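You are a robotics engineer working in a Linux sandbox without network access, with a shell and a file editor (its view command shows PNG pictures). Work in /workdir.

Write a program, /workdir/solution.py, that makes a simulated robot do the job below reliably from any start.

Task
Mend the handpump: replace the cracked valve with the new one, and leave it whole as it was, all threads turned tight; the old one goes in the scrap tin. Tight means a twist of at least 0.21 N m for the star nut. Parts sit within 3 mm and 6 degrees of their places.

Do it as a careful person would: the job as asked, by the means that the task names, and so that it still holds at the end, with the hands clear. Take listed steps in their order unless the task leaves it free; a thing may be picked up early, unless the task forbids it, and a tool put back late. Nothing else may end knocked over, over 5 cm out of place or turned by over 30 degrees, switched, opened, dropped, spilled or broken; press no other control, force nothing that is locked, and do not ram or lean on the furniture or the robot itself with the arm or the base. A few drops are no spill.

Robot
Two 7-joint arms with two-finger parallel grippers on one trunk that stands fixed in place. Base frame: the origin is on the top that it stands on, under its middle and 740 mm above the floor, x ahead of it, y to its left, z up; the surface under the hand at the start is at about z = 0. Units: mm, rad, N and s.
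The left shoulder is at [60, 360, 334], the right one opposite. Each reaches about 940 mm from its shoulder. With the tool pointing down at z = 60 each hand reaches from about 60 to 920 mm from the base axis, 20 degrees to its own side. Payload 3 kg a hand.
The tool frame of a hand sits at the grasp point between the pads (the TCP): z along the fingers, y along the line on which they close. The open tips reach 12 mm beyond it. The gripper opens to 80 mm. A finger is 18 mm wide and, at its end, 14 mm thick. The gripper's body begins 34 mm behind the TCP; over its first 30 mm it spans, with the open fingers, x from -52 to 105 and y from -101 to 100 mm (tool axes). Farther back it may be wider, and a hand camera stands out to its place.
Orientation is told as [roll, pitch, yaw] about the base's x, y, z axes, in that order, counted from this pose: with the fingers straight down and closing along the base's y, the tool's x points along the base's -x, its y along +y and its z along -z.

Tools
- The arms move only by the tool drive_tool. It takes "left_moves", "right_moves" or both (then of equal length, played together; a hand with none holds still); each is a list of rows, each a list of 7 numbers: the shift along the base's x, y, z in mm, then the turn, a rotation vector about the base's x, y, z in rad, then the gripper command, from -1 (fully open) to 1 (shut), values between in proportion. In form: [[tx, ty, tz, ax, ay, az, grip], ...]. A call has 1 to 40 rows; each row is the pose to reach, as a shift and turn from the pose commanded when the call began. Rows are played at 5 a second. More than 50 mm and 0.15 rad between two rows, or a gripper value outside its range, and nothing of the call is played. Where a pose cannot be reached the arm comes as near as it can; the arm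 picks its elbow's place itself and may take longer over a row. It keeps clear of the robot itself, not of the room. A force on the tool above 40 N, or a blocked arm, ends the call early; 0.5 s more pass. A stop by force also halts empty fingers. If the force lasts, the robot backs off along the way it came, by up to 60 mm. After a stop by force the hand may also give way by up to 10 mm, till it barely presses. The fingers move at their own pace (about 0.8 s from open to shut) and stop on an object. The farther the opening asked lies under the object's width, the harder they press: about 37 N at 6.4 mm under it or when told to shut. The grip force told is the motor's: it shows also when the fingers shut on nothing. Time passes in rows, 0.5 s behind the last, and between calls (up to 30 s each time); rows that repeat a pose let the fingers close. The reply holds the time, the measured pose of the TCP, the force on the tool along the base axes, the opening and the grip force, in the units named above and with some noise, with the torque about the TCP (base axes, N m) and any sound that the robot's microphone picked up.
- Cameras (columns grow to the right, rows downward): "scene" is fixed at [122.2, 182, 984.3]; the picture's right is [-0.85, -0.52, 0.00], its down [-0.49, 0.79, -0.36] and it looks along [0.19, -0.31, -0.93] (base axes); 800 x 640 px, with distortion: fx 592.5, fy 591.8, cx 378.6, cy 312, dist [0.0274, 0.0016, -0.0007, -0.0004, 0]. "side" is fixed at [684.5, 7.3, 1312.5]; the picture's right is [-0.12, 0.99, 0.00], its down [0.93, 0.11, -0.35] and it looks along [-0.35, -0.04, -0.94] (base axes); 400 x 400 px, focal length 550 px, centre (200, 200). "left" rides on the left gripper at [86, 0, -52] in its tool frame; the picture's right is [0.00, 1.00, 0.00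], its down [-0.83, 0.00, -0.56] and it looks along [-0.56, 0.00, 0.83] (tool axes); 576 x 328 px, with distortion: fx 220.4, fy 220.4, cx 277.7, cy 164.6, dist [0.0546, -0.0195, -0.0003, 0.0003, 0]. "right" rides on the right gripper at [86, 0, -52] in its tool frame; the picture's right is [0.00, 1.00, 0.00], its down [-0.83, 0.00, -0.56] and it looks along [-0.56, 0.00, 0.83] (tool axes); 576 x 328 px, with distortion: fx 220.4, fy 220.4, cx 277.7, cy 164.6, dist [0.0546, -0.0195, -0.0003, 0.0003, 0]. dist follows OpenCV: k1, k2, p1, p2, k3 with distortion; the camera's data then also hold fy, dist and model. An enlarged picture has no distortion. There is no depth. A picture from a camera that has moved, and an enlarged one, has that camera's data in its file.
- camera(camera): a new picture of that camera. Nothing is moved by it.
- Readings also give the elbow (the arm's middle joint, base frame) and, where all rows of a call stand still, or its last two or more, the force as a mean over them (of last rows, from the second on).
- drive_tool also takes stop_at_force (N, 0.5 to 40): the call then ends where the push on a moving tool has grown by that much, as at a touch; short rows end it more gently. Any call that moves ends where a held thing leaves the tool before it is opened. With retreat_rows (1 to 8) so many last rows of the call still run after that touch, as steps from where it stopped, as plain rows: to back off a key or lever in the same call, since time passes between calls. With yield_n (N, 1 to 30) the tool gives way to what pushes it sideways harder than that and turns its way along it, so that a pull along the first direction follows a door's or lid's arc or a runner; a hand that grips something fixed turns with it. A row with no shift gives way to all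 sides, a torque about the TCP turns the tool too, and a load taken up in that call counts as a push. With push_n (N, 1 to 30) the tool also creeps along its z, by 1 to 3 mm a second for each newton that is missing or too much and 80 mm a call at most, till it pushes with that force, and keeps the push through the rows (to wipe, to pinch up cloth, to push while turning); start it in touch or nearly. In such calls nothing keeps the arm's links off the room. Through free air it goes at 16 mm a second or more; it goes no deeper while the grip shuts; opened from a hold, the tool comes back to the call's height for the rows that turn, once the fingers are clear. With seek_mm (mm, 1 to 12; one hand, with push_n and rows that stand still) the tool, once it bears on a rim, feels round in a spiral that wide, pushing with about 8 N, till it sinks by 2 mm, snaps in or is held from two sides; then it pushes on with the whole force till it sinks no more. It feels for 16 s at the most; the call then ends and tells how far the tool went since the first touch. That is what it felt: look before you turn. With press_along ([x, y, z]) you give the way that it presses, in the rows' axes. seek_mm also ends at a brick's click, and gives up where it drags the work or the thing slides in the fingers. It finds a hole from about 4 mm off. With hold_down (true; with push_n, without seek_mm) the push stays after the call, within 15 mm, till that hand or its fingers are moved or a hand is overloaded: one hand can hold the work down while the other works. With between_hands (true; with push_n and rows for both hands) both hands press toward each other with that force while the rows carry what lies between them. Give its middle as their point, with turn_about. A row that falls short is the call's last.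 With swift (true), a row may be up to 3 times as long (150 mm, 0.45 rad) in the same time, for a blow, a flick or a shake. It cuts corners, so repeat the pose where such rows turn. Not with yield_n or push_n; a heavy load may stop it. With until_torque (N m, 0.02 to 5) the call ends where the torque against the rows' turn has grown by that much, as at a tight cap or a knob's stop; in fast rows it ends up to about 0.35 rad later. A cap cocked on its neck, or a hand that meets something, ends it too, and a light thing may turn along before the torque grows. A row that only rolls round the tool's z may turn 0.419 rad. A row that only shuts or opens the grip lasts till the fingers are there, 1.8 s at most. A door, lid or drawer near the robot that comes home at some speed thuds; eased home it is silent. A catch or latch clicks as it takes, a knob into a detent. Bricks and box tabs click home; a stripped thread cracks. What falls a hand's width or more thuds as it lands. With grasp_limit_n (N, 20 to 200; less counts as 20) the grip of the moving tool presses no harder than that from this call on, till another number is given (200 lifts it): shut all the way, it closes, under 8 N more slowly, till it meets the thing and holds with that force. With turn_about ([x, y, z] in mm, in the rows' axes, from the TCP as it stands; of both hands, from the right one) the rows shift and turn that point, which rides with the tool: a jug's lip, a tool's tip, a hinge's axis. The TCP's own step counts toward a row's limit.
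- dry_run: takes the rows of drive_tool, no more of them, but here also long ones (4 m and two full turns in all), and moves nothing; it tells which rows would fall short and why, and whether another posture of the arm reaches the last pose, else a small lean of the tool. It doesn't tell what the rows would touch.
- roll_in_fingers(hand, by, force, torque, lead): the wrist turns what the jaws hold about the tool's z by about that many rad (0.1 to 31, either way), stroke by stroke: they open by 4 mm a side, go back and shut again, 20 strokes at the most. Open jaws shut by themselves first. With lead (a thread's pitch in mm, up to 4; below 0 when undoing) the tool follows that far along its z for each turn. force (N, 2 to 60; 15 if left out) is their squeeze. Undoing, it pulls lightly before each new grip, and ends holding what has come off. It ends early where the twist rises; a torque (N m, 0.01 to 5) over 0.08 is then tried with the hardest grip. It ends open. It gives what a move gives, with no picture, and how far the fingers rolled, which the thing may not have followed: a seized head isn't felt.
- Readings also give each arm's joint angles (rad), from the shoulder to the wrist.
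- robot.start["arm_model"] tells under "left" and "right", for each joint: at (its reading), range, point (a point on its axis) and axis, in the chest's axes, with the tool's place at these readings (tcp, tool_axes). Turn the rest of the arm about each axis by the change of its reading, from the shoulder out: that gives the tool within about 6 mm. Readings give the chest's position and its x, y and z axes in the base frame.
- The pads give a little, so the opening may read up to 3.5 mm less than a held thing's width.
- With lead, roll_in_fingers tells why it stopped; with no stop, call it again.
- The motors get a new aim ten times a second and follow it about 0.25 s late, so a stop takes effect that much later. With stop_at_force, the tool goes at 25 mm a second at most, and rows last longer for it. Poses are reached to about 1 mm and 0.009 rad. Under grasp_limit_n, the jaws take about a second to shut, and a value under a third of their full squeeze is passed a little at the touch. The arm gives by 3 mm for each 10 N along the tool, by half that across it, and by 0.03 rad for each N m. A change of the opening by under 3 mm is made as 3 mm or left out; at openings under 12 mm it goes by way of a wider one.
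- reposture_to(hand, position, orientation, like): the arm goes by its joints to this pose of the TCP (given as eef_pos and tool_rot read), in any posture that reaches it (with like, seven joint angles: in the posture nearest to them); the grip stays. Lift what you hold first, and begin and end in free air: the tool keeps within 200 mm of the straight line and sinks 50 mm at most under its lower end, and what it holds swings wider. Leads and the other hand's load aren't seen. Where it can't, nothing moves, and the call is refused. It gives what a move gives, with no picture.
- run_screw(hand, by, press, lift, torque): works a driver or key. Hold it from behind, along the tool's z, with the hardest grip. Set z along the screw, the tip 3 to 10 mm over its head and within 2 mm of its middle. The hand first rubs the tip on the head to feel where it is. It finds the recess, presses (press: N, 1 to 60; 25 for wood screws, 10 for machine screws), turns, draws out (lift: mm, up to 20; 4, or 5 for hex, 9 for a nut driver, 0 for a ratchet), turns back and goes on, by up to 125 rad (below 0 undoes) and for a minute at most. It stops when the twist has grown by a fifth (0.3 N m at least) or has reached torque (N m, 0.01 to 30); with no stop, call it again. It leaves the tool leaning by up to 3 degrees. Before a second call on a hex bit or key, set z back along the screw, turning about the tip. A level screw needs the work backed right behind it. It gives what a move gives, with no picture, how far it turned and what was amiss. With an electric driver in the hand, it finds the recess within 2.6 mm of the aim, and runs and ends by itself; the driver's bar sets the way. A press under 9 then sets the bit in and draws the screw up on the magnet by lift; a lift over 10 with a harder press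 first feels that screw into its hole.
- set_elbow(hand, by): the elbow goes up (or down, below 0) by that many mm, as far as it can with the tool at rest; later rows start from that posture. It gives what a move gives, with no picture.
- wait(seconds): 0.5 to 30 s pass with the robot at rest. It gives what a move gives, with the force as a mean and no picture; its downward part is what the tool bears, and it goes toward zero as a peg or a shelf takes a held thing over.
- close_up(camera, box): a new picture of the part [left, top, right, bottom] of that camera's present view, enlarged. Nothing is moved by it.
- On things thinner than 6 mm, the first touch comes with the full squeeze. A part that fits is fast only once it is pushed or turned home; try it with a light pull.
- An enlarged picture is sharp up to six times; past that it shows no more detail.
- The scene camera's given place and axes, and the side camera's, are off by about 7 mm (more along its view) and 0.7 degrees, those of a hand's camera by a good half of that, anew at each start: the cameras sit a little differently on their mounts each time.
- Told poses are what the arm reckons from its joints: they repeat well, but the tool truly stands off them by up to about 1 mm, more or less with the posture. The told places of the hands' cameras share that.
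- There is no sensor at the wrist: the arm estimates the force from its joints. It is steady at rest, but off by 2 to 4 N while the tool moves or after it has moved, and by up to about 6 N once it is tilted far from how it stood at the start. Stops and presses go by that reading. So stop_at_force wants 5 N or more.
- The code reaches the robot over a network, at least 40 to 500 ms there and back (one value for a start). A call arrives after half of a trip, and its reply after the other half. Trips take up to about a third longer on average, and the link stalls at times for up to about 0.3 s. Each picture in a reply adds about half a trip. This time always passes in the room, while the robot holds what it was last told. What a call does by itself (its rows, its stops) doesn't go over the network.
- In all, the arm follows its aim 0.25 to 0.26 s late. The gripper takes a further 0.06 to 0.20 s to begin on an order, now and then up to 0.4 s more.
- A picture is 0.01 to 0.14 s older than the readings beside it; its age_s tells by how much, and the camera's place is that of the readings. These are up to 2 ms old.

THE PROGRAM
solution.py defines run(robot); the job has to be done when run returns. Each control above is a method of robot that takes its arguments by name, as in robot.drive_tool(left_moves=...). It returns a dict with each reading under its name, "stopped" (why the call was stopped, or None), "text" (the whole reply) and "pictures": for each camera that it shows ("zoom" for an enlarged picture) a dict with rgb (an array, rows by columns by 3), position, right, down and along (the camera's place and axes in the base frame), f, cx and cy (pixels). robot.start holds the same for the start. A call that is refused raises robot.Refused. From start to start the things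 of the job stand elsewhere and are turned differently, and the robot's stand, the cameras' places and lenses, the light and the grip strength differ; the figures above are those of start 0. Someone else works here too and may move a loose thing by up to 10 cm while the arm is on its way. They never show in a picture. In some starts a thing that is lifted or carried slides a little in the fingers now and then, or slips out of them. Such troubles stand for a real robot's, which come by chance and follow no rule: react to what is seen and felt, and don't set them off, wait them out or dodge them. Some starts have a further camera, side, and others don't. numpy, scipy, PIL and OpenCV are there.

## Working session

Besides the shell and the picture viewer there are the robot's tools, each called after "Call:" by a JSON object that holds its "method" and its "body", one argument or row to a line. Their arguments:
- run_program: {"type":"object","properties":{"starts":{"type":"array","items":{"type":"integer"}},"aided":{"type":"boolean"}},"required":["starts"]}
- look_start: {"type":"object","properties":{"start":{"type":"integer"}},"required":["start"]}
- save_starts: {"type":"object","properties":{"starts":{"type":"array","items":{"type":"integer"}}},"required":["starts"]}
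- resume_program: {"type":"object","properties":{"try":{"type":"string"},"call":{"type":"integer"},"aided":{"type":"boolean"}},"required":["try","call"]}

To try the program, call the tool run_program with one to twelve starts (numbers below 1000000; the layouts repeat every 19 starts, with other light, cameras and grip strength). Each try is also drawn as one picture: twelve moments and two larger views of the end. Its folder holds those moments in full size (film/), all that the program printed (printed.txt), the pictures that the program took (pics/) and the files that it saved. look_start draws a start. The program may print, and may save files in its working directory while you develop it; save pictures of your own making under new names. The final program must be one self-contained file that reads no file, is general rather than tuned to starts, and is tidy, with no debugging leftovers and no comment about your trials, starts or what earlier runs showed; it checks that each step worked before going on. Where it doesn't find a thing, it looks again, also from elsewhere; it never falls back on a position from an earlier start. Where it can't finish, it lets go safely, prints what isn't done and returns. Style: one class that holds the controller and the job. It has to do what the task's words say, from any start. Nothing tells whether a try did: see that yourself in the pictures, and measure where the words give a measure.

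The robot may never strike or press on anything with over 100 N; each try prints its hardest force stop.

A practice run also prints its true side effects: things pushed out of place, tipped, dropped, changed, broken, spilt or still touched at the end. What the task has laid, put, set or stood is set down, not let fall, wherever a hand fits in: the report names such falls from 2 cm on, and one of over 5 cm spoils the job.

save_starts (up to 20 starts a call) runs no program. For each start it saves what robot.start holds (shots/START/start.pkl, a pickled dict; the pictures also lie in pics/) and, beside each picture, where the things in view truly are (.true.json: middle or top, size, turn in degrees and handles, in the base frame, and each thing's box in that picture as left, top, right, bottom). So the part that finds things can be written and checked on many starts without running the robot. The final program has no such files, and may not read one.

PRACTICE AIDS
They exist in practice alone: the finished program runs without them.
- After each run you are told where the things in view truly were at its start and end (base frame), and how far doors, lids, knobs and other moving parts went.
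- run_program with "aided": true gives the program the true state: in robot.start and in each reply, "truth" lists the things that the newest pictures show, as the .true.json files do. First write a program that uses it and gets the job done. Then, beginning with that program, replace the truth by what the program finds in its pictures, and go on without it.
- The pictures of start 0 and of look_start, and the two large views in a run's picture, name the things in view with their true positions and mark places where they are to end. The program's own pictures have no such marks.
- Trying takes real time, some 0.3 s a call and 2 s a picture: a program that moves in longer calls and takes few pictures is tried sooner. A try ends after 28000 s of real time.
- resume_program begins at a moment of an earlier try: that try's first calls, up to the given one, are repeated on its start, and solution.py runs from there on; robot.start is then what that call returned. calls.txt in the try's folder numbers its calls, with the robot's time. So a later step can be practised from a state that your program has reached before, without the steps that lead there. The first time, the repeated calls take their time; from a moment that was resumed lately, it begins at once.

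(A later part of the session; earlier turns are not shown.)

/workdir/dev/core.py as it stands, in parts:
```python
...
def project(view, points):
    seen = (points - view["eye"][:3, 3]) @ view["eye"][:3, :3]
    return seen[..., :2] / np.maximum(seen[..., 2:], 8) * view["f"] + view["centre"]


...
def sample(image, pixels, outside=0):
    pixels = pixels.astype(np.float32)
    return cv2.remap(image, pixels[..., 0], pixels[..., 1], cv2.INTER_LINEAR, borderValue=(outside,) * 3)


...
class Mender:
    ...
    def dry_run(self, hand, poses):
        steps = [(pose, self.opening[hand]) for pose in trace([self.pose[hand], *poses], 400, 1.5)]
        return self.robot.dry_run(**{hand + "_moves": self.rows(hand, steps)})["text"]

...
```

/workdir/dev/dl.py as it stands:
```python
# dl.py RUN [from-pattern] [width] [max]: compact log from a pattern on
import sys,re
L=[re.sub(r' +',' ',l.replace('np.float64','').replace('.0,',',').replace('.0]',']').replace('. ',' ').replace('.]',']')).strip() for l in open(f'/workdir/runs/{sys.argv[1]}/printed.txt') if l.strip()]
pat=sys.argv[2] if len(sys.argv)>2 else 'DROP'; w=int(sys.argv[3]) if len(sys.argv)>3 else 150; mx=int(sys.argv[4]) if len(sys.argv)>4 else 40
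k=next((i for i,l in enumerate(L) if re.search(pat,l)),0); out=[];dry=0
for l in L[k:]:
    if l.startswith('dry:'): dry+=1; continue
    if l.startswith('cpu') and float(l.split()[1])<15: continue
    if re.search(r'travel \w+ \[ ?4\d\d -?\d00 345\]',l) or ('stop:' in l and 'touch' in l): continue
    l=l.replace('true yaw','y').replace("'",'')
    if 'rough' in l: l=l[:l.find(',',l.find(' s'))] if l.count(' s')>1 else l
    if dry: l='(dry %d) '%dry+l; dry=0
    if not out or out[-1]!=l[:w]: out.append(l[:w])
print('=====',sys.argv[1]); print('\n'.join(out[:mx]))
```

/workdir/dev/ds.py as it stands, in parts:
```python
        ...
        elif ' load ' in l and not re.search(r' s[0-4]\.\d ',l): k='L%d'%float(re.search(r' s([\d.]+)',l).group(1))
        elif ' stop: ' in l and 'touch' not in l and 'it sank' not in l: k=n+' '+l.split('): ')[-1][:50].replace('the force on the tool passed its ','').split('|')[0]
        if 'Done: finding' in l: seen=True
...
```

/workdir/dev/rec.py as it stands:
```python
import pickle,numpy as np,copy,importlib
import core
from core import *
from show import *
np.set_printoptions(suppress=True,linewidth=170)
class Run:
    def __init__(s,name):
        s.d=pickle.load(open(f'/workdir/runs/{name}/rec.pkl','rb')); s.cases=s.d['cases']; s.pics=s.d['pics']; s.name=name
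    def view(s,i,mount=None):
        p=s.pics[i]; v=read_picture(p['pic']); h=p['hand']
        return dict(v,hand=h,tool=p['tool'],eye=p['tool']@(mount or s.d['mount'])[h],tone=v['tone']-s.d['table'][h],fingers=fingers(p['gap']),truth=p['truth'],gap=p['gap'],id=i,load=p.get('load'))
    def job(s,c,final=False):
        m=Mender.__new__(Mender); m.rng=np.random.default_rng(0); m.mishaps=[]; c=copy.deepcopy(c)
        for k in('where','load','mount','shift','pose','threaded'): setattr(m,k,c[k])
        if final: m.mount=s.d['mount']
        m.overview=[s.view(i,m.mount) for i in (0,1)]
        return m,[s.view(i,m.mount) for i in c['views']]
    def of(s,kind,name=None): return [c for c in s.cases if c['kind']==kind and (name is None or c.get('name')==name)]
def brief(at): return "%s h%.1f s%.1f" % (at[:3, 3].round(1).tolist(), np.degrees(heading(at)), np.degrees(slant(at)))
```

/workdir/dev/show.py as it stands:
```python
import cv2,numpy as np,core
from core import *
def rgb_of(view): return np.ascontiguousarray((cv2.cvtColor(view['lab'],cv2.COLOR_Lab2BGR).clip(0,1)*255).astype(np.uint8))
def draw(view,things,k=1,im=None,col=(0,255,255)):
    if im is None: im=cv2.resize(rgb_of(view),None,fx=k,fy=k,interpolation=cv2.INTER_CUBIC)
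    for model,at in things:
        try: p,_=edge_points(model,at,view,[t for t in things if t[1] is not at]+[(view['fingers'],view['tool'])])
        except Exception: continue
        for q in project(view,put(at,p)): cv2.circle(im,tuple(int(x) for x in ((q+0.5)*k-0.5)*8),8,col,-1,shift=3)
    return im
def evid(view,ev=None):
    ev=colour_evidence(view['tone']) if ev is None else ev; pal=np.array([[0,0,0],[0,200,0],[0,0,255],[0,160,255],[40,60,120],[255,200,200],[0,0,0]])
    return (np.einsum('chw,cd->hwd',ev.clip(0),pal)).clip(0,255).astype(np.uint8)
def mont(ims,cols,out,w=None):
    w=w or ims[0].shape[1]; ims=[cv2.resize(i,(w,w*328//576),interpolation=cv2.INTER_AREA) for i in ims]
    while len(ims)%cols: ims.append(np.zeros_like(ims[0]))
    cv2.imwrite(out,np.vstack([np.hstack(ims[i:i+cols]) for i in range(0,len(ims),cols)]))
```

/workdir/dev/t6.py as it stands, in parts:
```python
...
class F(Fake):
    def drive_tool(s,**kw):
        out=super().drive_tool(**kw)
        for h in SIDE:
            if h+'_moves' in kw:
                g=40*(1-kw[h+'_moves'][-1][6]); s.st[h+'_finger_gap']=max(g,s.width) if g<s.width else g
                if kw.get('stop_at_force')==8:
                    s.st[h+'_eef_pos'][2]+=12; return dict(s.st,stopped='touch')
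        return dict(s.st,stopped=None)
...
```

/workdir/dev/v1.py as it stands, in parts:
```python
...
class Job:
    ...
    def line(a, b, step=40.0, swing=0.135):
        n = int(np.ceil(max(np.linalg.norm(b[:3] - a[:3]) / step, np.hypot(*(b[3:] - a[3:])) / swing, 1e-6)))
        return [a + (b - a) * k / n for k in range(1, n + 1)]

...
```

Call:
{"method": "run_program", "body": {
  "starts": [2002,2003,2004,2006,2007,2008,2009,2014,2015,2017,2019,2020],
  "aided": true
}}

```text
start 2002: the program ran to its end; ended at 1802 s after 904 calls; force stops 1, the hardest at 47 N; side effects: none; picture: runs/029_start2002/film.png
truly, at the start (base frame, mm): new valve middle [387.0, 225.0, 11.0], turned 63.0 degrees; pump barrel middle [358.0, -50.0, 122.0], turned -90.0 degrees; star nut middle [378.0, 22.0, 72.0], turned -90.0 degrees; star nut middle [378.0, -122.0, 72.0], turned -90.0 degrees; cracked valve middle [378.0, -50.0, 61.0], turned -90.0 degrees; pump scrap top [276.0, -214.0, 4.0], turned 167.0 degrees; leaflet middle [603.0, -82.0, 133.0], turned -85.0 degrees; scrap tin middle [276.0, -214.0, 15.0], turned 167.0 degrees; twine spool middle [698.0, 490.0, 36.0], turned -90.0 degrees
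truly, at the end (base frame, mm): new valve middle [378.0, -51.0, 61.0], turned -1.0 degrees; pump barrel middle [359.0, -50.0, 122.0], turned -90.0 degrees; star nut middle [378.0, -122.0, 72.0], turned 3.0 degrees; star nut middle [378.0, 22.0, 72.0], turned 167.0 degrees; cracked valve middle [276.0, -211.0, 15.0], turned -56.0 degrees; pump scrap top [276.0, -214.0, 4.0], turned 167.0 degrees; clay pot middle [678.0, -610.0, 43.0], turned -90.0 degrees; twine spool middle [698.0, 490.0, 36.0], turned -90.0 degrees

start 2003: the program ran to its end; ended at 381 s after 180 calls; force stops 0; side effects: none; picture: runs/029_start2003/film.png
truly, at the start (base frame, mm): new valve middle [247.0, 265.0, 11.0], turned 166.0 degrees; pump barrel middle [309.0, 100.0, 122.0], turned -90.0 degrees; star nut middle [328.0, 172.0, 72.0], turned -90.0 degrees; star nut middle [328.0, 28.0, 72.0], turned -90.0 degrees; pump scrap top [302.0, -85.0, 4.0], turned -75.0 degrees; leaflet middle [576.0, 148.0, 133.0], turned -95.0 degrees; scrap tin middle [302.0, -85.0, 15.0], turned -75.0 degrees
truly, at the end (base frame, mm): new valve middle [247.0, 265.0, 11.0], turned 166.0 degrees; pump barrel middle [309.0, 100.0, 122.0], turned -90.0 degrees; star nut middle [328.0, 172.0, 72.0], turned -90.0 degrees; star nut middle [440.0, -91.0, 16.0], turned 24.0 degrees; pump scrap top [302.0, -85.0, 4.0], turned -75.0 degrees; clay pot middle [628.0, -460.0, 43.0], turned -90.0 degrees; twine spool middle [648.0, 640.0, 36.0], turned -90.0 degrees

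start 2004: the program ran to its end; ended at 3136 s after 1867 calls; force stops 0; side effects: none; picture: runs/029_start2004/film.png
truly, at the start (base frame, mm): new valve middle [336.0, 233.0, 11.0], turned 161.0 degrees; pump barrel middle [358.0, 0.0, 122.0], turned -90.0 degrees; star nut middle [378.0, 72.0, 72.0], turned -90.0 degrees; star nut middle [378.0, -72.0, 72.0], turned -90.0 degrees; cracked valve middle [378.0, 0.0, 61.0], turned -90.0 degrees; pump scrap top [316.0, -182.0, 4.0], turned -99.0 degrees; leaflet middle [587.0, 10.0, 133.0], turned -96.0 degrees; twine spool middle [698.0, 540.0, 36.0], turned -90.0 degrees; clay pot middle [678.0, -560.0, 43.0], turned -90.0 degrees
truly, at the end (base frame, mm): new valve middle [378.0, -1.0, 61.0], turned 20.0 degrees; pump barrel middle [359.0, 0.0, 122.0], turned -90.0 degrees; star nut middle [378.0, -72.0, 72.0], turned 2.0 degrees; star nut middle [375.0, -6.0, 79.0], turned -175.0 degrees; cracked valve middle [316.0, -180.0, 15.0], turned -77.0 degrees; pump scrap top [316.0, -182.0, 4.0], turned -99.0 degrees; clay pot middle [678.0, -560.0, 43.0], turned -90.0 degrees; twine spool middle [698.0, 540.0, 36.0], turned -90.0 degrees

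start 2006: the program ran to its end; ended at 1830 s after 817 calls; force stops 0; side effects: none; picture: runs/029_start2006/film.png
truly, at the start (base frame, mm): new valve middle [287.0, 167.0, 11.0], turned -10.0 degrees; pump barrel middle [358.0, 50.0, 122.0], turned -90.0 degrees; star nut middle [378.0, 122.0, 72.0], turned -90.0 degrees; star nut middle [378.0, -22.0, 72.0], turned -90.0 degrees; cracked valve middle [378.0, 50.0, 61.0], turned -90.0 degrees; pump scrap top [291.0, -135.0, 4.0], turned -77.0 degrees; leaflet middle [600.0, -6.0, 133.0], turned -95.0 degrees; scrap tin middle [291.0, -135.0, 15.0], turned -77.0 degrees
truly, at the end (base frame, mm): new valve middle [378.0, 49.0, 61.0], turned -43.0 degrees; pump barrel middle [359.0, 51.0, 122.0], turned -90.0 degrees; star nut middle [378.0, -22.0, 72.0], turned 93.0 degrees; star nut middle [378.0, 122.0, 72.0], turned -49.0 degrees; cracked valve middle [291.0, -134.0, 15.0], turned -93.0 degrees; pump scrap top [291.0, -135.0, 4.0], turned -76.0 degrees; clay pot middle [678.0, -510.0, 43.0], turned -90.0 degrees

start 2007: the program ran to its end; ended at 2239 s after 826 calls; force stops 0; side effects: none; picture: runs/029_start2007/film.png
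truly, at the start (base frame, mm): new valve middle [382.0, -82.0, 11.0], turned -156.0 degrees; pump barrel middle [359.0, 50.0, 122.0], turned -90.0 degrees; star nut middle [378.0, 122.0, 72.0], turned -90.0 degrees; star nut middle [378.0, -22.0, 72.0], turned -90.0 degrees; cracked valve middle [378.0, 50.0, 61.0], turned -90.0 degrees; pump scrap top [244.0, -157.0, 4.0], turned -89.0 degrees; leaflet middle [591.0, -35.0, 133.0], turned -77.0 degrees; clay pot middle [678.0, -510.0, 43.0], turned -90.0 degrees
truly, at the end (base frame, mm): new valve middle [379.0, 50.0, 61.0], turned 166.0 degrees; pump barrel middle [359.0, 50.0, 122.0], turned -90.0 degrees; star nut middle [378.0, -22.0, 72.0], turned 36.0 degrees; star nut middle [448.0, 97.0, 13.0], turned -143.0 degrees; cracked valve middle [245.0, -157.0, 15.0], turned -83.0 degrees; pump scrap top [244.0, -157.0, 4.0], turned -89.0 degrees; clay pot middle [678.0, -510.0, 43.0], turned -90.0 degrees; twine spool middle [698.0, 590.0, 36.0], turned -90.0 degrees

start 2008: the program ran to its end; ended at 1809 s after 762 calls; force stops 0; side effects: none; picture: runs/029_start2008/film.png
truly, at the start (base frame, mm): new valve middle [357.0, 215.0, 11.0], turned 57.0 degrees; pump barrel middle [358.0, 50.0, 122.0], turned -90.0 degrees; star nut middle [378.0, 122.0, 72.0], turned -90.0 degrees; star nut middle [378.0, -22.0, 72.0], turned -90.0 degrees; cracked valve middle [378.0, 50.0, 61.0], turned -90.0 degrees; pump scrap top [203.0, -228.0, 4.0], turned -128.0 degrees; leaflet middle [599.0, -59.0, 133.0], turned -93.0 degrees; twine spool middle [698.0, 590.0, 36.0], turned -90.0 degrees
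truly, at the end (base frame, mm): new valve middle [378.0, 49.0, 61.0], turned 60.0 degrees; pump barrel middle [359.0, 51.0, 122.0], turned -90.0 degrees; star nut middle [378.0, -22.0, 72.0], turned -26.0 degrees; star nut middle [378.0, 122.0, 72.0], turned -13.0 degrees; cracked valve middle [203.0, -227.0, 15.0], turned -129.0 degrees; pump scrap top [203.0, -228.0, 4.0], turned -128.0 degrees; clay pot middle [678.0, -510.0, 43.0], turned -90.0 degrees; twine spool middle [698.0, 590.0, 36.0], turned -90.0 degrees

start 2009: the program ran to its end; ended at 2928 s after 2724 calls; force stops 3, the hardest at 53 N; side effects: none; picture: runs/029_start2009/film.png
truly, at the start (base frame, mm): new valve middle [335.0, -74.0, 11.0], turned -180.0 degrees; pump barrel middle [309.0, 50.0, 122.0], turned -90.0 degrees; star nut middle [328.0, 122.0, 72.0], turned -90.0 degrees; star nut middle [328.0, -22.0, 72.0], turned -90.0 degrees; cracked valve middle [328.0, 50.0, 61.0], turned -90.0 degrees; pump scrap top [214.0, -232.0, 4.0], turned -51.0 degrees; leaflet middle [524.0, 173.0, 133.0], turned -83.0 degrees; clay pot middle [628.0, -510.0, 43.0], turned -90.0 degrees; scrap tin middle [214.0, -232.0, 15.0], turned -51.0 degrees
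truly, at the end (base frame, mm): new valve middle [329.0, 50.0, 61.0], turned -11.0 degrees; pump barrel middle [309.0, 51.0, 122.0], turned -90.0 degrees; star nut middle [328.0, 122.0, 72.0], turned -133.0 degrees; star nut middle [328.0, -22.0, 72.0], turned -55.0 degrees; cracked valve middle [217.0, -233.0, 15.0], turned -51.0 degrees; pump scrap top [214.0, -232.0, 4.0], turned -51.0 degrees; clay pot middle [628.0, -510.0, 43.0], turned -90.0 degrees; leaflet middle [524.0, 173.0, 133.0], turned -83.0 degrees

start 2014: the program ran to its end; ended at 1881 s after 822 calls; force stops 0; side effects: none; picture: runs/029_start2014/film.png
truly, at the start (base frame, mm): new valve middle [228.0, 130.0, 11.0], turned -91.0 degrees; pump barrel middle [358.0, -50.0, 122.0], turned -90.0 degrees; star nut middle [378.0, 22.0, 72.0], turned -90.0 degrees; star nut middle [378.0, -122.0, 72.0], turned -90.0 degrees; pump scrap top [314.0, -205.0, 4.0], turned 117.0 degrees; leaflet middle [615.0, -1.0, 133.0], turned -90.0 degrees; clay pot middle [678.0, -610.0, 43.0], turned -90.0 degrees; scrap tin middle [314.0, -205.0, 15.0], turned 117.0 degrees
truly, at the end (base frame, mm): new valve middle [379.0, -50.0, 61.0], turned -130.0 degrees; pump barrel middle [359.0, -49.0, 122.0], turned -90.0 degrees; star nut middle [378.0, -122.0, 72.0], turned 122.0 degrees; star nut middle [378.0, 22.0, 72.0], turned 167.0 degrees; cracked valve middle [314.0, -205.0, 15.0], turned -82.0 degrees; pump scrap top [314.0, -206.0, 4.0], turned 117.0 degrees; clay pot middle [678.0, -610.0, 43.0], turned -90.0 degrees; twine spool middle [698.0, 490.0, 36.0], turned -90.0 degrees

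start 2015: the program ran to its end; ended at 1676 s after 746 calls; force stops 0; side effects: none; picture: runs/029_start2015/film.png
truly, at the start (base frame, mm): new valve middle [275.0, 189.0, 11.0], turned 95.0 degrees; pump barrel middle [258.0, 50.0, 122.0], turned -90.0 degrees; star nut middle [278.0, 122.0, 72.0], turned -90.0 degrees; star nut middle [278.0, -22.0, 72.0], turned -90.0 degrees; pump scrap top [251.0, -158.0, 4.0], turned -3.0 degrees; leaflet middle [542.0, -10.0, 133.0], turned -85.0 degrees; clay pot middle [578.0, -510.0, 43.0], turned -90.0 degrees; twine spool middle [598.0, 590.0, 36.0], turned -90.0 degrees; scrap tin middle [251.0, -158.0, 15.0], turned -3.0 degrees
truly, at the end (base frame, mm): new valve middle [279.0, 49.0, 61.0], turned 23.0 degrees; pump barrel middle [258.0, 51.0, 122.0], turned -90.0 degrees; star nut middle [278.0, 122.0, 72.0], turned -14.0 degrees; star nut middle [278.0, -22.0, 72.0], turned 2.0 degrees; cracked valve middle [251.0, -157.0, 15.0], turned -93.0 degrees; pump scrap top [251.0, -158.0, 4.0], turned -3.0 degrees; clay pot middle [578.0, -510.0, 43.0], turned -90.0 degrees; twine spool middle [598.0, 590.0, 36.0], turned -90.0 degrees

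start 2017: the program ran to its end; ended at 1860 s after 915 calls; force stops 0; side effects: none; picture: runs/029_start2017/film.png
truly, at the start (base frame, mm): new valve middle [209.0, 155.0, 11.0], turned 101.0 degrees; pump barrel middle [358.0, 100.0, 122.0], turned -90.0 degrees; star nut middle [378.0, 172.0, 72.0], turned -90.0 degrees; star nut middle [378.0, 28.0, 72.0], turned -90.0 degrees; pump scrap top [373.0, -108.0, 4.0], turned 34.0 degrees; leaflet middle [655.0, -31.0, 133.0], turned -95.0 degrees; scrap tin middle [373.0, -108.0, 15.0], turned 34.0 degrees
truly, at the end (base frame, mm): new valve middle [378.0, 100.0, 61.0], turned 84.0 degrees; pump barrel middle [358.0, 101.0, 122.0], turned -90.0 degrees; star nut middle [378.0, 172.0, 72.0], turned 47.0 degrees; star nut middle [378.0, 28.0, 72.0], turned -88.0 degrees; cracked valve middle [373.0, -109.0, 15.0], turned -92.0 degrees; pump scrap top [374.0, -109.0, 4.0], turned 34.0 degrees; clay pot middle [678.0, -460.0, 43.0], turned -90.0 degrees

start 2019: the program ran to its end; ended at 2038 s after 690 calls; force stops 25, the hardest at 65 N; side effects: pump barrel is still touched; pump flap old was dropped, not set down; picture: runs/029_start2019/film.png
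truly, at the start (base frame, mm): new valve middle [284.0, 216.0, 11.0], turned -25.0 degrees; pump barrel middle [308.0, 0.0, 122.0], turned -90.0 degrees; star nut middle [328.0, 72.0, 72.0], turned -90.0 degrees; star nut middle [328.0, -72.0, 72.0], turned -90.0 degrees; cracked valve middle [328.0, 0.0, 61.0], turned -90.0 degrees; pump scrap top [379.0, -169.0, 4.0], turned -66.0 degrees; leaflet middle [578.0, -112.0, 133.0], turned -93.0 degrees; scrap tin middle [379.0, -169.0, 15.0], turned -66.0 degrees; twine spool middle [648.0, 540.0, 36.0], turned -90.0 degrees
truly, at the end (base frame, mm):

start 2020: the program ran to its end; ended at 2266 s after 929 calls; force stops 33, the hardest at 278 N; side effects: none; picture: runs/029_start2020/film.png
truly, at the start (base frame, mm): new valve middle [195.0, 169.0, 11.0], turned 12.0 degrees; pump barrel middle [258.0, 0.0, 122.0], turned -90.0 degrees; star nut middle [278.0, 72.0, 72.0], turned -90.0 degrees; star nut middle [278.0, -72.0, 72.0], turned -90.0 degrees; cracked valve middle [278.0, 0.0, 61.0], turned -90.0 degrees; pump scrap top [268.0, -186.0, 4.0], turned 174.0 degrees; leaflet middle [490.0, -115.0, 133.0], turned -80.0 degrees; twine spool middle [598.0, 540.0, 36.0], turned -90.0 degrees; scrap tin middle [268.0, -186.0, 15.0], turned 174.0 degrees; clay pot middle [578.0, -560.0, 43.0], turned -90.0 degrees
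truly, at the end (base frame, mm): new valve middle [278.0, 1.0, 61.0], turned 48.0 degrees; pump barrel middle [259.0, 1.0, 122.0], turned -90.0 degrees; star nut middle [635.0, 376.0, 16.0], turned 16.0 degrees; star nut middle [278.0, -72.0, 72.0], turned 3.0 degrees; cracked valve middle [266.0, -193.0, 15.0], turned -59.0 degrees; pump scrap top [264.0, -194.0, 4.0], turned 174.0 degrees; clay pot middle [578.0, -560.0, 43.0], turned -90.0 degrees; twine spool middle [598.0, 540.0, 36.0], turned -90.0 degrees
```

```bash
cd /workdir/dev; W=330 python3 ds.py 029_start2020 029_start2019 | grep -v "OK([0-9]*)$" | cut -c1-330; grep -n -o "#[0-9]* t[0-9]* [a-z]* stop.*limit at [0-9]*" ../runs/029_start2020/printed.txt | sed 's/stop: stopped in//; s/(.* hand).*limit at//' | head -12 | tr '\n' ';'
```

```text
== 029_start2019 
  #87 DROP right nut right: (s0/0 0.70 e12) (s0/0 0.96 e3) (s0/0 0.94 e0) (s0/0 0.76 e2) (s0/0 0.77 e2) OK(44) 
  #196 DROP flip left nut left: (s0/0 0.96 e0) OK(11) (s0/0 0.73 e1) (s0/0 0.73 e0) OK(23) (s0/0 0.90 e3) 
  #245 DROP old valve left: (s0/0 0.88 e1) OK(28) 
  #270 DROP flip new valve right: (s0/0 0.91 e0) 
  #300 DROP new valve left: (s0/1 0.93 e0) OK(78) (s0/0 0.77 e1) (s2/0 0.58 e3) OK(23) 
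  #369 DROP right nut right: (s178/? 0.89 e-1) (s83/? 0.50 e-1) (s0/? 0.91 e-1) OK(46) OK(65) #473 unconf; (s179/? 0.89 e-1) (s64/? 0.59 e-1) (s179/? 0.88 e-1) L179 
  #506 DROP left nut right: (s178/180 0.92 e0) PUSH no hand could take left nut wher; (s173/180 0.80 e2) (s178/180 0.91 e1) PUSH no hand could take left nut wher; (s179/180 0.91 e0) (s109/180 0.49 e50) (s179/180 0.93 e0) PUSH #579 limit at 57  no hand could take left nu … eError("%s hand was ; RuntimeError: right hand was sto;
== 029_start2020 
  #87 DROP right nut right: (s0/0 0.97 e1) OK(11) 
  #168 DROP flip left nut left: (s179/? 0.92 e-1) (s176/? 0.71 e-1) (s179/? 0.94 e-1) L179 L103 L90 L34 (s0/0 0.76 e0) OK(81) (s0/0 0.75 e0) (s0/0 0.74 e1) OK(23) (s0/0 0.86 e3) (s0/0 0.80 e2) 
  #284 DROP old valve left: (s29/30 0.79 e1) L37 OK(48) 
  #352 DROP flip new valve right: (s0/0 0.87 e1) 
  #373 DROP new valve right: (s0/0 0.91 e0) OK(89) (s0/0 0.76 e1) (s0/0 0.75 e1) (s2/0 0.51 e2) OK(23) 
  #444 DROP right nut right: (s179/180 0.86 e0) right hand was stopped on its wa; (s175/180 0.85 e0) right hand was stopped on its wa; (s176/180 0.89 e0) right hand was stopped on its wa; (s176/180 0.90 e1) PUSH no hand could take right nut whe; (s179/180 0.88 e0) L176  … (s91/90 0.98 e2) L89 L20 (s0/0 0.76 e2) OK(240) OK(65) 
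  #748 DROP left nut left: (s178/180 0.92 e1) L178 #771 the held thing left the tool; the commanded  left nut has left fingers.; (s89/90 0.95 e2) (s88/90 0.88 e8) (s89/90 0.95 e2) #800 limit at 27  left hand was stopped on its way; #803 limit at 40  #807 limit at 53  le … s stopped on its way; Stopped: starting left nut: left;
374:#800 t1695 left  row 12  27;376:#803 t1699 left  row 5  40;379:#807 t1718 left  row 3  53;381:#810 t1722 left  row 3  40;384:#814 t1740 left  row 3  55;386:#817 t1745 left  row 5  42;389:#821 t1764 left  row 3  48;393:#824 t1781 left  row 3  51;397:#827 t1797 left  row 3  48;401:#830 t1812 left  row 3  60;405:#833 t1829 left  row 3  78;409:#836 t1848 left  row 3  57;
```

```bash
cd /workdir/dev && python3 dl.py 029_start2020 "#77[5-9]" 200 18 | sed 's/stopped in row//; s/the force on the tool passed its//'; grep "limit at 278" -B2 ../runs/029_start2020/printed.txt | cut -c1-200; python3 dl.py 029_start2019 "#57[0-9]" 170 12| sed 's/stopped in row//; s/the force on the tool passed its//'
python3 - <<'P'
import cv2,glob,numpy as np
ims=[cv2.imread(sorted(glob.glob(f'/workdir/runs/029_start{s}/film/*'))[-2]) for s in (2020,2019)]
cv2.imwrite('/tmp/m.png',np.hstack([cv2.resize(i,(560,350),interpolation=cv2.INTER_AREA) for i in ims]))
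P
```

```text
===== 029_start2020
#777 t1644 rough left nut []
#778 t1644 travel right [ 380 -300 345] [90 0 0] via [[440, -500, 345]]
#780 t1649 travel left [380 300 345] [-90 0 0] via [[347, 206, 135]]
#783 t1652 rough left nut [[641.7, 373.5, 16.5] h89.4 s95.1
#785 t1652 exact left nut 1 [631.2, 386, 16.4] h19.3 s89.4 share 0.95 err [-1.5, 2.4, 0.5] y 16.0 tilt 90
#787 t1652 exact left nut 1 [625.6, 386.1, 24.2] h-166.5 s88.4 share 0.88 err [-7.2, 2.4, 8.4] y 16.0 tilt 90
#788 t1652 travel right [ 330 -210 345] [40 0 0] via [[380, -301, 345]]
#790 t1662 travel left [330 210 345] [-40 0 0] via [[381, 300, 345]]
#793 t1665 rough left nut [[637.1, 370.9, 18.4] h-168.1 s99.1
#795 t1665 exact left nut 2 [631.6, 386.1, 15.8] h17.8 s89.7 share 0.95 err [-1.1, 2.4, -0.1] y 16.0 tilt 90
cpu 18.4
#799 t1692 travel left [655 307 108] [-73 -38 0] via [[329, 210, 345]]
#800 t1695 left stop:  12 (left hand):  limit at 27 | F [-0.1, -0.9, -1.1] | []
Trouble: the left hand was stopped on its way.
#803 t1699 left stop:  5 (left hand):  limit at 40 | F [-1.2, 1.6, 0.6] | []
cpu 15.8
#806 t1701 travel left [655 307 108] [-73 -38 0] via [[606, 245, 231]]
#807 t1718 left stop:  3 (left hand):  limit at 53 | F [-0.6, -0.4, -0.1] | []
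===== 029_start2019
#570 t1218 rough left nut [[465.2, -0.1, 17.7] h168.8 s172.6
#572 t1218 exact left nut 3 [464.7, 0.1, 15.9] h-168.7 s179.1 share 0.93 err [-0.2, 0.1, -0.1] y 87.0 tilt 180
#572 t1218 PUSH left nut [464.7, 0.1, 15.9] h-168.7 s179.1
cpu 52.9
#575 t1254 travel left [476 31 98] [ -5 -13 2] via [[381, 299, 345]]
#579 t1268 left stop:  8 (left hand):  limit at 57 | F [-0.3, -0.1, -5.4] | []
Trouble: no hand could take the left nut where it lay.
#582 t1271 rough left nut [[460.5, -8.5, 21.8] h64.2 s140.1
#584 t1271 exact left nut 1 [464.4, -0.5, 16.3] h-177.6 s179.1 share 0.90 err [-0.5, 0.5, 0.3] y 87.0 tilt 180
#586 t1271 exact left nut 1 [428.9, 1.6, 47] h-85.4 s94.4 share 0.40 err [-33.6, -5, 38.4] y 87.0 tilt 180
#587 t1271 travel right [ 380 -300 345] [90 0 0] via [[440, -500, 345]]
#589 t1280 travel left [380 300 345] [-90 0 0] via [[463, -20, 121]]
```

View /tmp/m.png

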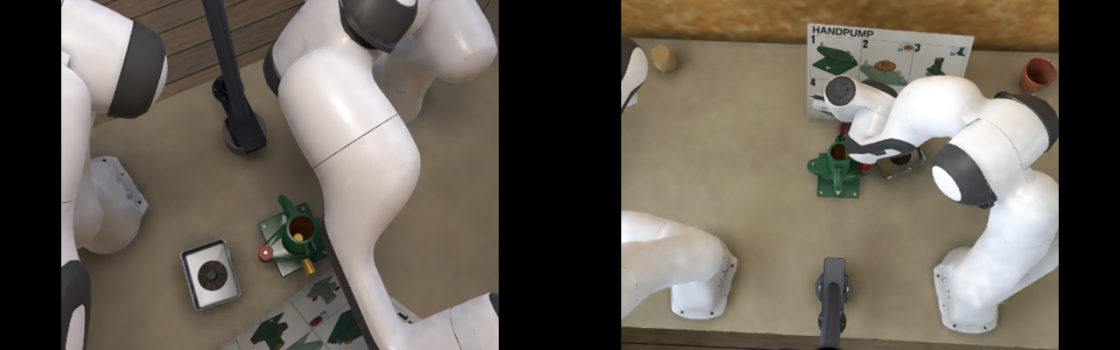

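```bash
cd /workdir/dev && grep -o "#[0-9]* t[0-9]* [a-z]* stop.*" ../runs/029_start2020/printed.txt | grep -v touch | sed -E 's/ t[0-9]+ //; s/stop: stopped in//; s/\(.* hand\): (the force on the tool passed its limit at|the arm was)//; s/\|.*//' | tail -22 | tr -s ' ' | tr '\n' ';'; echo; tail -c 3600 ../runs/029_start2020/printed.txt | grep -v '^$' | tail -4 | cut -c1-200; echo; python3 dl.py 029_start2019 "#59[0-9]" 150 300 | grep -vE "rough|exact|cpu" | sed -E 's/stopped in row//; s/the force on the tool passed its//; s/\| \[\]//' | head -14
```

```text
#836left row 3 57 ;#839left row 4 64 ;#842left row 3 60 ;#845left row 3 43 ;#848left row 3 59 ;#851left row 3 59 ;#854left row 3 50 ;#857left row 3 45 ;#860left row 3 58 ;#863left row 3 48 ;#866left row 4 55 ;#869left row 3 45 ;#872left row 3 43 ;#875left row 3 59 ;#878left row 3 48 ;#881left row 4 52 ;#884left row 3 48 ;#887left row 3 40 ;#890left row 3 55 ;#893left row 3 62 ;#896left row 3 96 ;#899left row 4 70 ;
LOOSEN right
0.05 | -0.11 -0.25 -0.28 -0.17 -0.31 -0.57 -0.64 -0.28 -0.43 -0.01 -0.31 0.16 -0.06 -0.07 | 
#928 t2262 travel right [ 440. -500.  345.] [60.  0.  0.] via [[280.0, -175.0, 338.0]]
#929 t2266 end

===== 029_start2019
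#590 t1281 left stop:  3 (left hand):  limit at 53 | F [0, -0.1, 0.2] 
Trouble: the left hand was stopped on its way.
#598 t1286 PUSH left nut [464.3, -0.3, 16.1] h-168.0 s179.2
#601 t1321 travel left [474 52 97] [-17 -6 -15] via [[476, -30, 194], [476, -14, 194]]
Trouble: no hand could take the left nut where it lay.
#613 t1338 PUSH left nut [461.2, -19.2, 16.3] h-165.2 s178.4
#616 t1374 travel right [469 -59 98] [ -5 -11 4] via [[440, -500, 345]]
#620 t1387 right stop:  8 (right hand):  limit at 50 | F [-0.1, 0.7, -5.9] 
Trouble: no hand could take the left nut where it lay.
#627 t1388 PUSH left nut [462, -7.3, 15.8] h-122.7 s178.3
#629 t1424 right stop:  2 (right hand):  limit at 47 | F [4.2, 0.3, -4.2] 
Trouble: the right hand was stopped on its way.
#631 t1427 right stop:  4 (right hand):  limit at 56 | F [-0.2, 1.9, -7] 
```

```bash
cd /workdir/dev && cat > t28.py <<'P'
from rec import *
import glob
ims=[]
for run in ('029_start2020','029_start2019','029_start2017'):
    r=Run(run); b=r.cases[-1]['where']['base'][:3,3]
    g=np.mgrid[620:-520:-4,900:-900:-4,0:1].reshape(3,285,450).transpose(1,2,0)+[b[0],b[1],0]; ls=[]
    for i,p in enumerate(r.pics):
        if p['pic']['f']<230 and p['tool'][2,3]>330:
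            v=r.view(i); im=sample(rgb_of(v).astype(np.float32),project(v,g),np.nan); im[((g-v['eye'][:3,3])@v['eye'][:3,2]<20)|(project(v,g)[...,1]>235)]=np.nan; ls.append(im)
    im=np.nan_to_num(np.nanmedian(ls[:14],0)).astype(np.uint8).copy()
    for x in (400,450): cv2.line(im,(0,(620-x)//4),(60,(620-x)//4),(255,0,0)); cv2.line(im,(390,(620-x)//4),(450,(620-x)//4),(255,0,0))
    ims.append(im); print(b.round())
cv2.imwrite('/tmp/m.png',np.hstack(ims))
P
python3 t28.py 2>/dev/null
```

```text
[278.   1.   0.]
[328.   0.   0.]
[379.  99.   0.]
```

View /tmp/m.png

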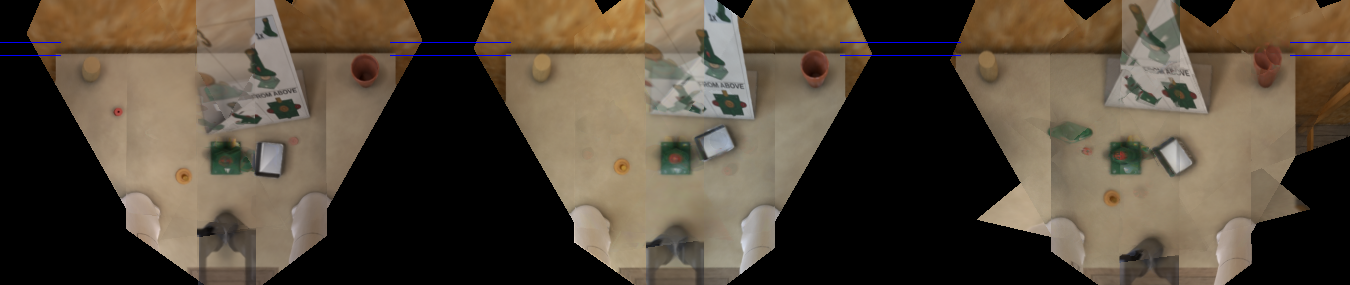

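```bash
cd /workdir/dev && W=420 python3 ds.py 029_start2003 029_start2004 029_start2007 029_start2009 | sed -E 's/\(s[0-9]+\/[0-9?]+ 0\.[4-6][0-9] e[-0-9]+\) //g' | awk '{ if ($0 ~ /^==/ || length($0)>130) print }'; grep -v '^$' ../runs/029_start2003/printed.txt | tail -6 | cut -c1-200; for s in 2002 2006 2008 2014 2015 2017; do python3 ds.py 029_start$s | grep -o "OK([0-9]*)" | tr -d 'OK()' | tr '\n' ' '; echo; done
```

```text
== 029_start2003 
  #84 DROP right nut right: (s90/90 0.80 e1) PUSH no hand could take right nut whe; (s89/90 0.85 e1) PUSH no hand could take right nut whe; (s87/90 0.91 e2) L90 there is no way to put down righ; L90 there is no way to put down righ; L90 there is no way to put down righ; L90 there is no way to put down righ; L90 there is no way to put down righ; L90 there is  … ing right nut aside:; While clearing away: there is no;
== 029_start2004 
  #449 DROP new valve left: (s142/142 0.91 e1) PUSH no hand could take new valve whe; (s141/142 0.90 e1) PUSH no hand could take new valve whe; (s140/142 0.95 e1) L140 L68 #530 unconf; (s0/0 0.87 e3) (s179/0 0.82 e8) OK(234) OK(21) 
  #588 DROP right nut right: (s11/0 0.97 e1) (s173/0 0.86 e7) (s0/0 0.85 e3) (s0/0 0.89 e1) OK(56) OK(65) #704 unconf; (s0/0 0.96 e0) 
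== 029_start2007 
  #218 DROP flip left nut left: (s0/180 0.74 e11) OK(13) (s0/0 0.77 e1) (s0/0 0.75 e1) (s0/0 0.77 e0) OK(23) (s0/0 0.84 e4) (s0/0 0.82 e3) 
  #459 DROP right nut right: (s0/0 0.78 e3) (s179/180 0.92 e0) (s0/180 0.79 e2) (s179/180 0.83 e0) L178 L123 (s179/180 0.84 e0) L178 L103 L90 L34 (s0/0 0.75 e3) OK(112) OK(59) #625 unconf; (s0/0 0.86 e0) 
  #641 DROP left nut left: (s160/159 0.88 e0) (s158/159 0.89 e0) PUSH no hand could take left nut wher; (s158/159 0.85 e0) PUSH no hand could take left nut wher; (s158/159 0.84 e0) PUSH no hand could take left nut wher; (s158/159 0.85 e0) PUSH no hand could take left nut wher; (s158/159 0.84 e0) PUSH no hand could take left nut wher; (s158/ … d take left nut wher; Stopped: starting left nut: left;
== 029_start2009 
  #186 DROP flip left nut left: (s178/180 0.89 e3) PUSH no hand could take left nut wher; (s178/180 0.83 e1) L177 L130 (s178/133 0.95 e32) #394 limit at 5  right hand was stopped on its wa; #466 limit at 49  right hand was stopped on its wa; #492 limit at 40  right hand was stopped on its wa; right hand fell short.; #684 the held thing left the tool; the com … 3) (s0/0 0.79 e1) OK(81) (s0/0 0.78 e4) (s0/0 0.72 e1) 
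  #1811 DROP new valve right: (s140/141 0.94 e0) L141 L68 (s0/0 0.88 e0) (s123/0 0.70 e7) OK(230) (s0/0 0.80 e1) (s0/0 0.79 e1) OK(26) 
  #2044 DROP right nut right: (s0/0 0.96 e0) jaws did not shut on right nut.; (s0/0 0.86 e1) OK(56) OK(224) #2342 the arm was blocked (forearm on something out  left hand was stopped on its way; (s0/0 0.87 e1) 
  #2361 DROP left nut left: (s88/90 0.90 e1) (s88/90 0.72 e3) PUSH no hand could take left nut wher; (s70/90 0.23 e1) (s148/90 0.35 e3) L89 L103 (s94/90 0.76 e1) L89 L41 (s0/0 0.98 e0) OK(295) OK(65)
Stopped: laying the right nut aside: the right nut could not be put in its place
While clearing away: there is no way to put down the right nut.
   #165 t360 right stop: stopped in row 11 (right hand): touch; the | F [-1.8, -1.6, 0.4] | []
#170 t365 confirm right nut True [437.4, -82.8, 15.6] h-154.5 s90.2 [0.96, 0.96] err [0.7, 1.0, -0.4] true yaw 24.0 tilt 90
#179 t376 travel right [ 440. -500.  345.] [60.  0.  0.] via [[549.0, -340.0, 224.0]]
#180 t381 end
32 11 34 49 290 21 41 55 92 78 
42 25 45 92 21 96 65 133 75 
42 67 24 45 89 21 42 65 99 72 
26 61 23 48 112 23 68 62 120 78 
32 68 23 47 138 21 40 65 42 68 
34 44 23 95 133 23 147 68 76 72 
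```

```bash
cd /workdir/dev && python3 dl.py 029_start2009 "DROP flip left" 150 400 | grep -vE "rough|cpu|confirm.*True|touch_down|345\] \[|share 0.[0-6]" | sed -E 's/stopped in row//; s/the force on the tool passed its//; s/\| \[\]//; s/ via.*//; s/moved \[[^]]*\]//; s/ t[0-9]+ / /; s/err \[[^]]*\]//; s/ \[[01][0-9., ]*\]  ?y/ y/' | head -32; grep -c dry: ../runs/029_start2009/printed.txt; grep dry: ../runs/029_start2009/printed.txt | sed -E 's/[0-9.]+//g' | cut -c60-170 | sort | uniq -c | sort -rn | head -4
```

```text
===== 029_start2009
#186 DROP flip left nut left [350 280 115]
Trouble: dropped.
#196 exact left nut 2 [394.7, 204.2, 16.2] h167.1 s178.7 share 0.89  y 94.0 tilt 180
(dry 31) #230 PUSH left nut [394.7, 204.2, 16.2] h167.1 s178.7
#233 travel right [404 197 97] [ 32 -2 -18]
Trouble: no hand could take the left nut where it lay.
#245 exact left nut 2 [369.4, 238.7, 16.4] h-170.0 s178.8 share 0.83  y 100.0 tilt 180
(dry 20) #269 travel left [399 243 124] [ 10 -15 0]
#278 load left nut [368.8, 238.7, 59.5] h-171.3 s177.5  y 100.0 tilt 180
#279 travel left [330 267 48] [-90 32 0]
#281 load left nut [330.6, 266.3, 45.3] h88.5 s130.5  y 0.0 tilt 133
#289 exact left nut 2 [329.6, 253.3, 16] h-157.8 s178.6 share 0.95  y 0.0 tilt 133
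(dry 102) #393 travel right [371 268 119] [ 22 -22 1]
#394 right stop:  23 (right hand):  limit at 5 | F [1.1, -1.3, 1.9] 
Trouble: the right hand was stopped on its way.
(dry 61) #465 travel right [358 262 124] [ 22 -15 1]
#466 right stop:  5 (left hand):  limit at 49 | F [0, 0.3, -0.5] 
Trouble: the right hand was stopped on its way.
(dry 15) #491 travel right [345 257 127] [22 -7 1]
#492 right stop:  5 (right hand):  limit at 40 | F [1.6, 0.4, -0.5] 
Trouble: the right hand was stopped on its way.
(dry 77) #575 travel right [307 273 124] [136 -15 -1]
Trouble: the right hand fell short.
(dry 92) #675 travel right [331 252 128] [46 0 1]
#684 right stop:  10 (right hand): the held thing left the tool; the commanded | F [1.8, -0.2, -1.5] 
Trouble: the left nut has left the fingers.
#692 exact left nut 2 [354.8, 212.2, 0] h1.6 s0.0 share 0.90  y 62.0 tilt 0
Done: laying the left nut aside (509 calls)
(dry 30) #723 travel right [327 51 236] [180 0 0]
#726 exact barrel 1 [326.2, 50.4, 53] h-0.1 s0.0 share 0.79  y -90.0 tilt 0
#728 exact barrel 2 [325.7, 50.3, 52.3] h-0.2 s0.0 share 0.73  y -90.0 tilt 0
1666
    326 at i  ulder); short by  mm and  rad; another posture of the arm reaches the last pose)
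    154 at i  oulder); short by  mm and  rad; another posture of the arm reaches the last pose)
    141   a  oulder); short by  mm and  rad; another posture of the arm reaches the last pose)
    112  ,   oulder); short by  mm and  rad; another posture of the arm reaches the last pose)
```

```bash
cd /workdir && cat > solution.py <<'P'
import numpy as np
def run(robot):
    def show(t,o): print(t,o["time"],o["left_eef_pos"],o["left_tool_rot"],o["left_elbow"],o["left_joint angles"],o["right_joint angles"],o["stopped"])
    o=robot.wait(seconds=0.5); show("start",o)
    p=np.array(o["left_eef_pos"]); yaw=o["left_tool_rot"][2]
    def probe(o):
        p=np.array(o["left_eef_pos"]); yaw=o["left_tool_rot"][2]; out=[]
        for y in (0,-0.8,-1.6,-2.4):
            t=robot.dry_run(left_moves=[[*(np.array([330,253,z])-p),0,0,y-yaw,0] for z in (130,20)])["text"]; out.append("ok" if "every row is in reach" in t else t[:230])
        print(out)
    probe(o)
    o=robot.drive_tool(left_moves=[[*((np.array([340,300,360])-p)*k/10),0,0,(-1.2-yaw)*k/10,0] for k in range(1,11)]); show("high",o); probe(o)
    o=robot.set_elbow(hand="left",by=300); show("elbow",o); probe(o)
    try:
        o=robot.reposture_to(hand="left",position=o["left_eef_pos"],orientation=o["left_tool_rot"],like=[0.2,-0.7,0,2.7,0,1.1,-1.0]); show("repost",o); print(o["text"][-300:]); probe(o)
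    except Exception as e: print(e)
P
```

```text
(no output)
```

Call:
{"method": "resume_program", "body": {
  "try": "029_start2009",
  "call": 289
}}

```text
start 2009: the program ran to its end; ended at 652 s after 20 calls; force stops 0; side effects: none; picture: runs/030_start2009/film.png
truly, at the start (base frame, mm): new valve middle [335.0, -74.0, 11.0], turned -180.0 degrees; pump barrel middle [309.0, 50.0, 122.0], turned -90.0 degrees; star nut middle [328.0, 122.0, 72.0], turned -90.0 degrees; star nut middle [328.0, -22.0, 72.0], turned -90.0 degrees; cracked valve middle [328.0, 50.0, 61.0], turned -90.0 degrees; pump scrap top [214.0, -232.0, 4.0], turned -51.0 degrees; leaflet middle [524.0, 173.0, 133.0], turned -83.0 degrees; clay pot middle [628.0, -510.0, 43.0], turned -90.0 degrees; scrap tin middle [214.0, -232.0, 15.0], turned -51.0 degrees
truly, at the end (base frame, mm): 
her posture of the arm reaches the last pose)", 'ok', 'left hand would fall short: row 1, 2 (row 1: joint 5, 6 at its end (1 is at the shoulder); short by 44.0 mm and 0.559 rad; another posture of the arm reaches the last pose)']
high 641.1 [333.2, 310.2, 180.6] [0.005, -0.559, -1.459] [127.0, 503.0, 619.8] [-1.676, 0.401, 1.414, 2.606, -2.848, -0.571, 1.171] [-0.218, -0.447, -0.124, 2.489, -0.061, 1.096, -1.344] None
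["left hand would fall short: row 1, 2 (row 1: the arm would meet the robot's body; short by 37.0 mm and 0.698 rad; another posture of the arm reaches the last pose)", "left hand would fall short: row 1, 2 (row 1: the arm would meet the robot's body; short by 12.0 mm and 0.105 rad; another posture of the arm reaches the last pose)", 'ok', 'left hand would fall short: row 1, 2 (row 1: joint 5, 6 at its end (1 is at the shoulder); short by 72.0 mm and 0.908 rad; another posture of the arm reaches the last pose)']
elbow 643.2 [333.3, 310.1, 180.6] [0.007, -0.559, -1.461] [127.0, 503.0, 619.8] [-1.674, 0.401, 1.412, 2.604, -2.848, -0.572, 1.169] [-0.218, -0.447, -0.124, 2.489, -0.061, 1.096, -1.344] None
["left hand would fall short: row 1, 2 (row 1: the arm would meet the robot's body; short by 37.0 mm and 0.698 rad; another posture of the arm reaches the last pose)", "left hand would fall short: row 1, 2 (row 1: the arm would meet the robot's body; short by 12.0 mm and 0.105 rad; another posture of the arm reaches the last pose)", 'ok', 'left hand would fall short: row 1, 2 (row 1: joint 5, 6 at its end (1 is at the shoulder); short by 72.0 mm and 0.908 rad; another posture of the arm reaches the last pose)']
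repost 650.6 [333.1, 309.9, 180.3] [0.01, -0.562, -1.461] [-21.9, 213.1, 614.0] [-0.724, -0.707, 0.737, 3.035, 1.204, 1.141, -2.4] [-0.218, -0.447, -0.124, 2.489, -0.061, 1.096, -1.344] None
0.1]
right_wrist_torque: [-0.25, 0.13, 0.15]
right_finger_gap: 44.6
right_finger_force: 0.1
right_joint angles: [-0.218, -0.447, -0.124, 2.489, -0.061, 1.096, -1.344]
right_elbow: [-3.9, -356.1, 654.0]
chest position: [-0.0, 0.2, 333.9]
chest axes: [[1.0, 0.0, 0.0], [0.0, 1.0, 0.0], [0.0, 0.0, 1.0]]
['left hand would fall short: row 1, 2 (row 1: joint 4 at its end (1 is at the shoulder); short by 72.0 mm and 1.396 rad; another posture of the arm reaches the last pose)', 'left hand would fall short: row 1, 2 (row 1: joint 4 at its end (1 is at the shoulder); short by 71.0 mm and 0.611 rad; another posture of the arm reaches the last pose)', 'ok', 'ok']
```

```bash
cd /workdir && cat runs/030*/printed.txt | cut -c1-520 | head -8
```

```text
start 638.5 [330.7, 315.4, 105.1] [0.002, -0.557, -1.571] [204.0, 498.0, 593.0] [-1.004, 0.429, 0.607, 2.587, -2.562, -0.499, 0.607] [-0.218, -0.447, -0.124, 2.491, -0.061, 1.096, -1.344] None
["left hand would fall short: row 1, 2 (row 1: the arm would meet the robot's body; short by 40.0 mm and 0.925 rad; another posture of the arm reaches the last pose)", "left hand would fall short: row 1, 2 (row 1: the arm would meet the robot's body; short by 11.0 mm and 0.122 rad; another posture of the arm reaches the last pose)", 'ok', 'left hand would fall short: row 1, 2 (row 1: joint 5, 6 at its end (1 is at the shoulder); short by 44.0 mm and 0.559 rad; another posture of the arm reaches the last pose)']
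high 641.1 [333.2, 310.2, 180.6] [0.005, -0.559, -1.459] [127.0, 503.0, 619.8] [-1.676, 0.401, 1.414, 2.606, -2.848, -0.571, 1.171] [-0.218, -0.447, -0.124, 2.489, -0.061, 1.096, -1.344] None
["left hand would fall short: row 1, 2 (row 1: the arm would meet the robot's body; short by 37.0 mm and 0.698 rad; another posture of the arm reaches the last pose)", "left hand would fall short: row 1, 2 (row 1: the arm would meet the robot's body; short by 12.0 mm and 0.105 rad; another posture of the arm reaches the last pose)", 'ok', 'left hand would fall short: row 1, 2 (row 1: joint 5, 6 at its end (1 is at the shoulder); short by 72.0 mm and 0.908 rad; another posture of the arm reaches the last pose)']
elbow 643.2 [333.3, 310.1, 180.6] [0.007, -0.559, -1.461] [127.0, 503.0, 619.8] [-1.674, 0.401, 1.412, 2.604, -2.848, -0.572, 1.169] [-0.218, -0.447, -0.124, 2.489, -0.061, 1.096, -1.344] None
["left hand would fall short: row 1, 2 (row 1: the arm would meet the robot's body; short by 37.0 mm and 0.698 rad; another posture of the arm reaches the last pose)", "left hand would fall short: row 1, 2 (row 1: the arm would meet the robot's body; short by 12.0 mm and 0.105 rad; another posture of the arm reaches the last pose)", 'ok', 'left hand would fall short: row 1, 2 (row 1: joint 5, 6 at its end (1 is at the shoulder); short by 72.0 mm and 0.908 rad; another posture of the arm reaches the last pose)']
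repost 650.6 [333.1, 309.9, 180.3] [0.01, -0.562, -1.461] [-21.9, 213.1, 614.0] [-0.724, -0.707, 0.737, 3.035, 1.204, 1.141, -2.4] [-0.218, -0.447, -0.124, 2.489, -0.061, 1.096, -1.344] None
0.1]
```

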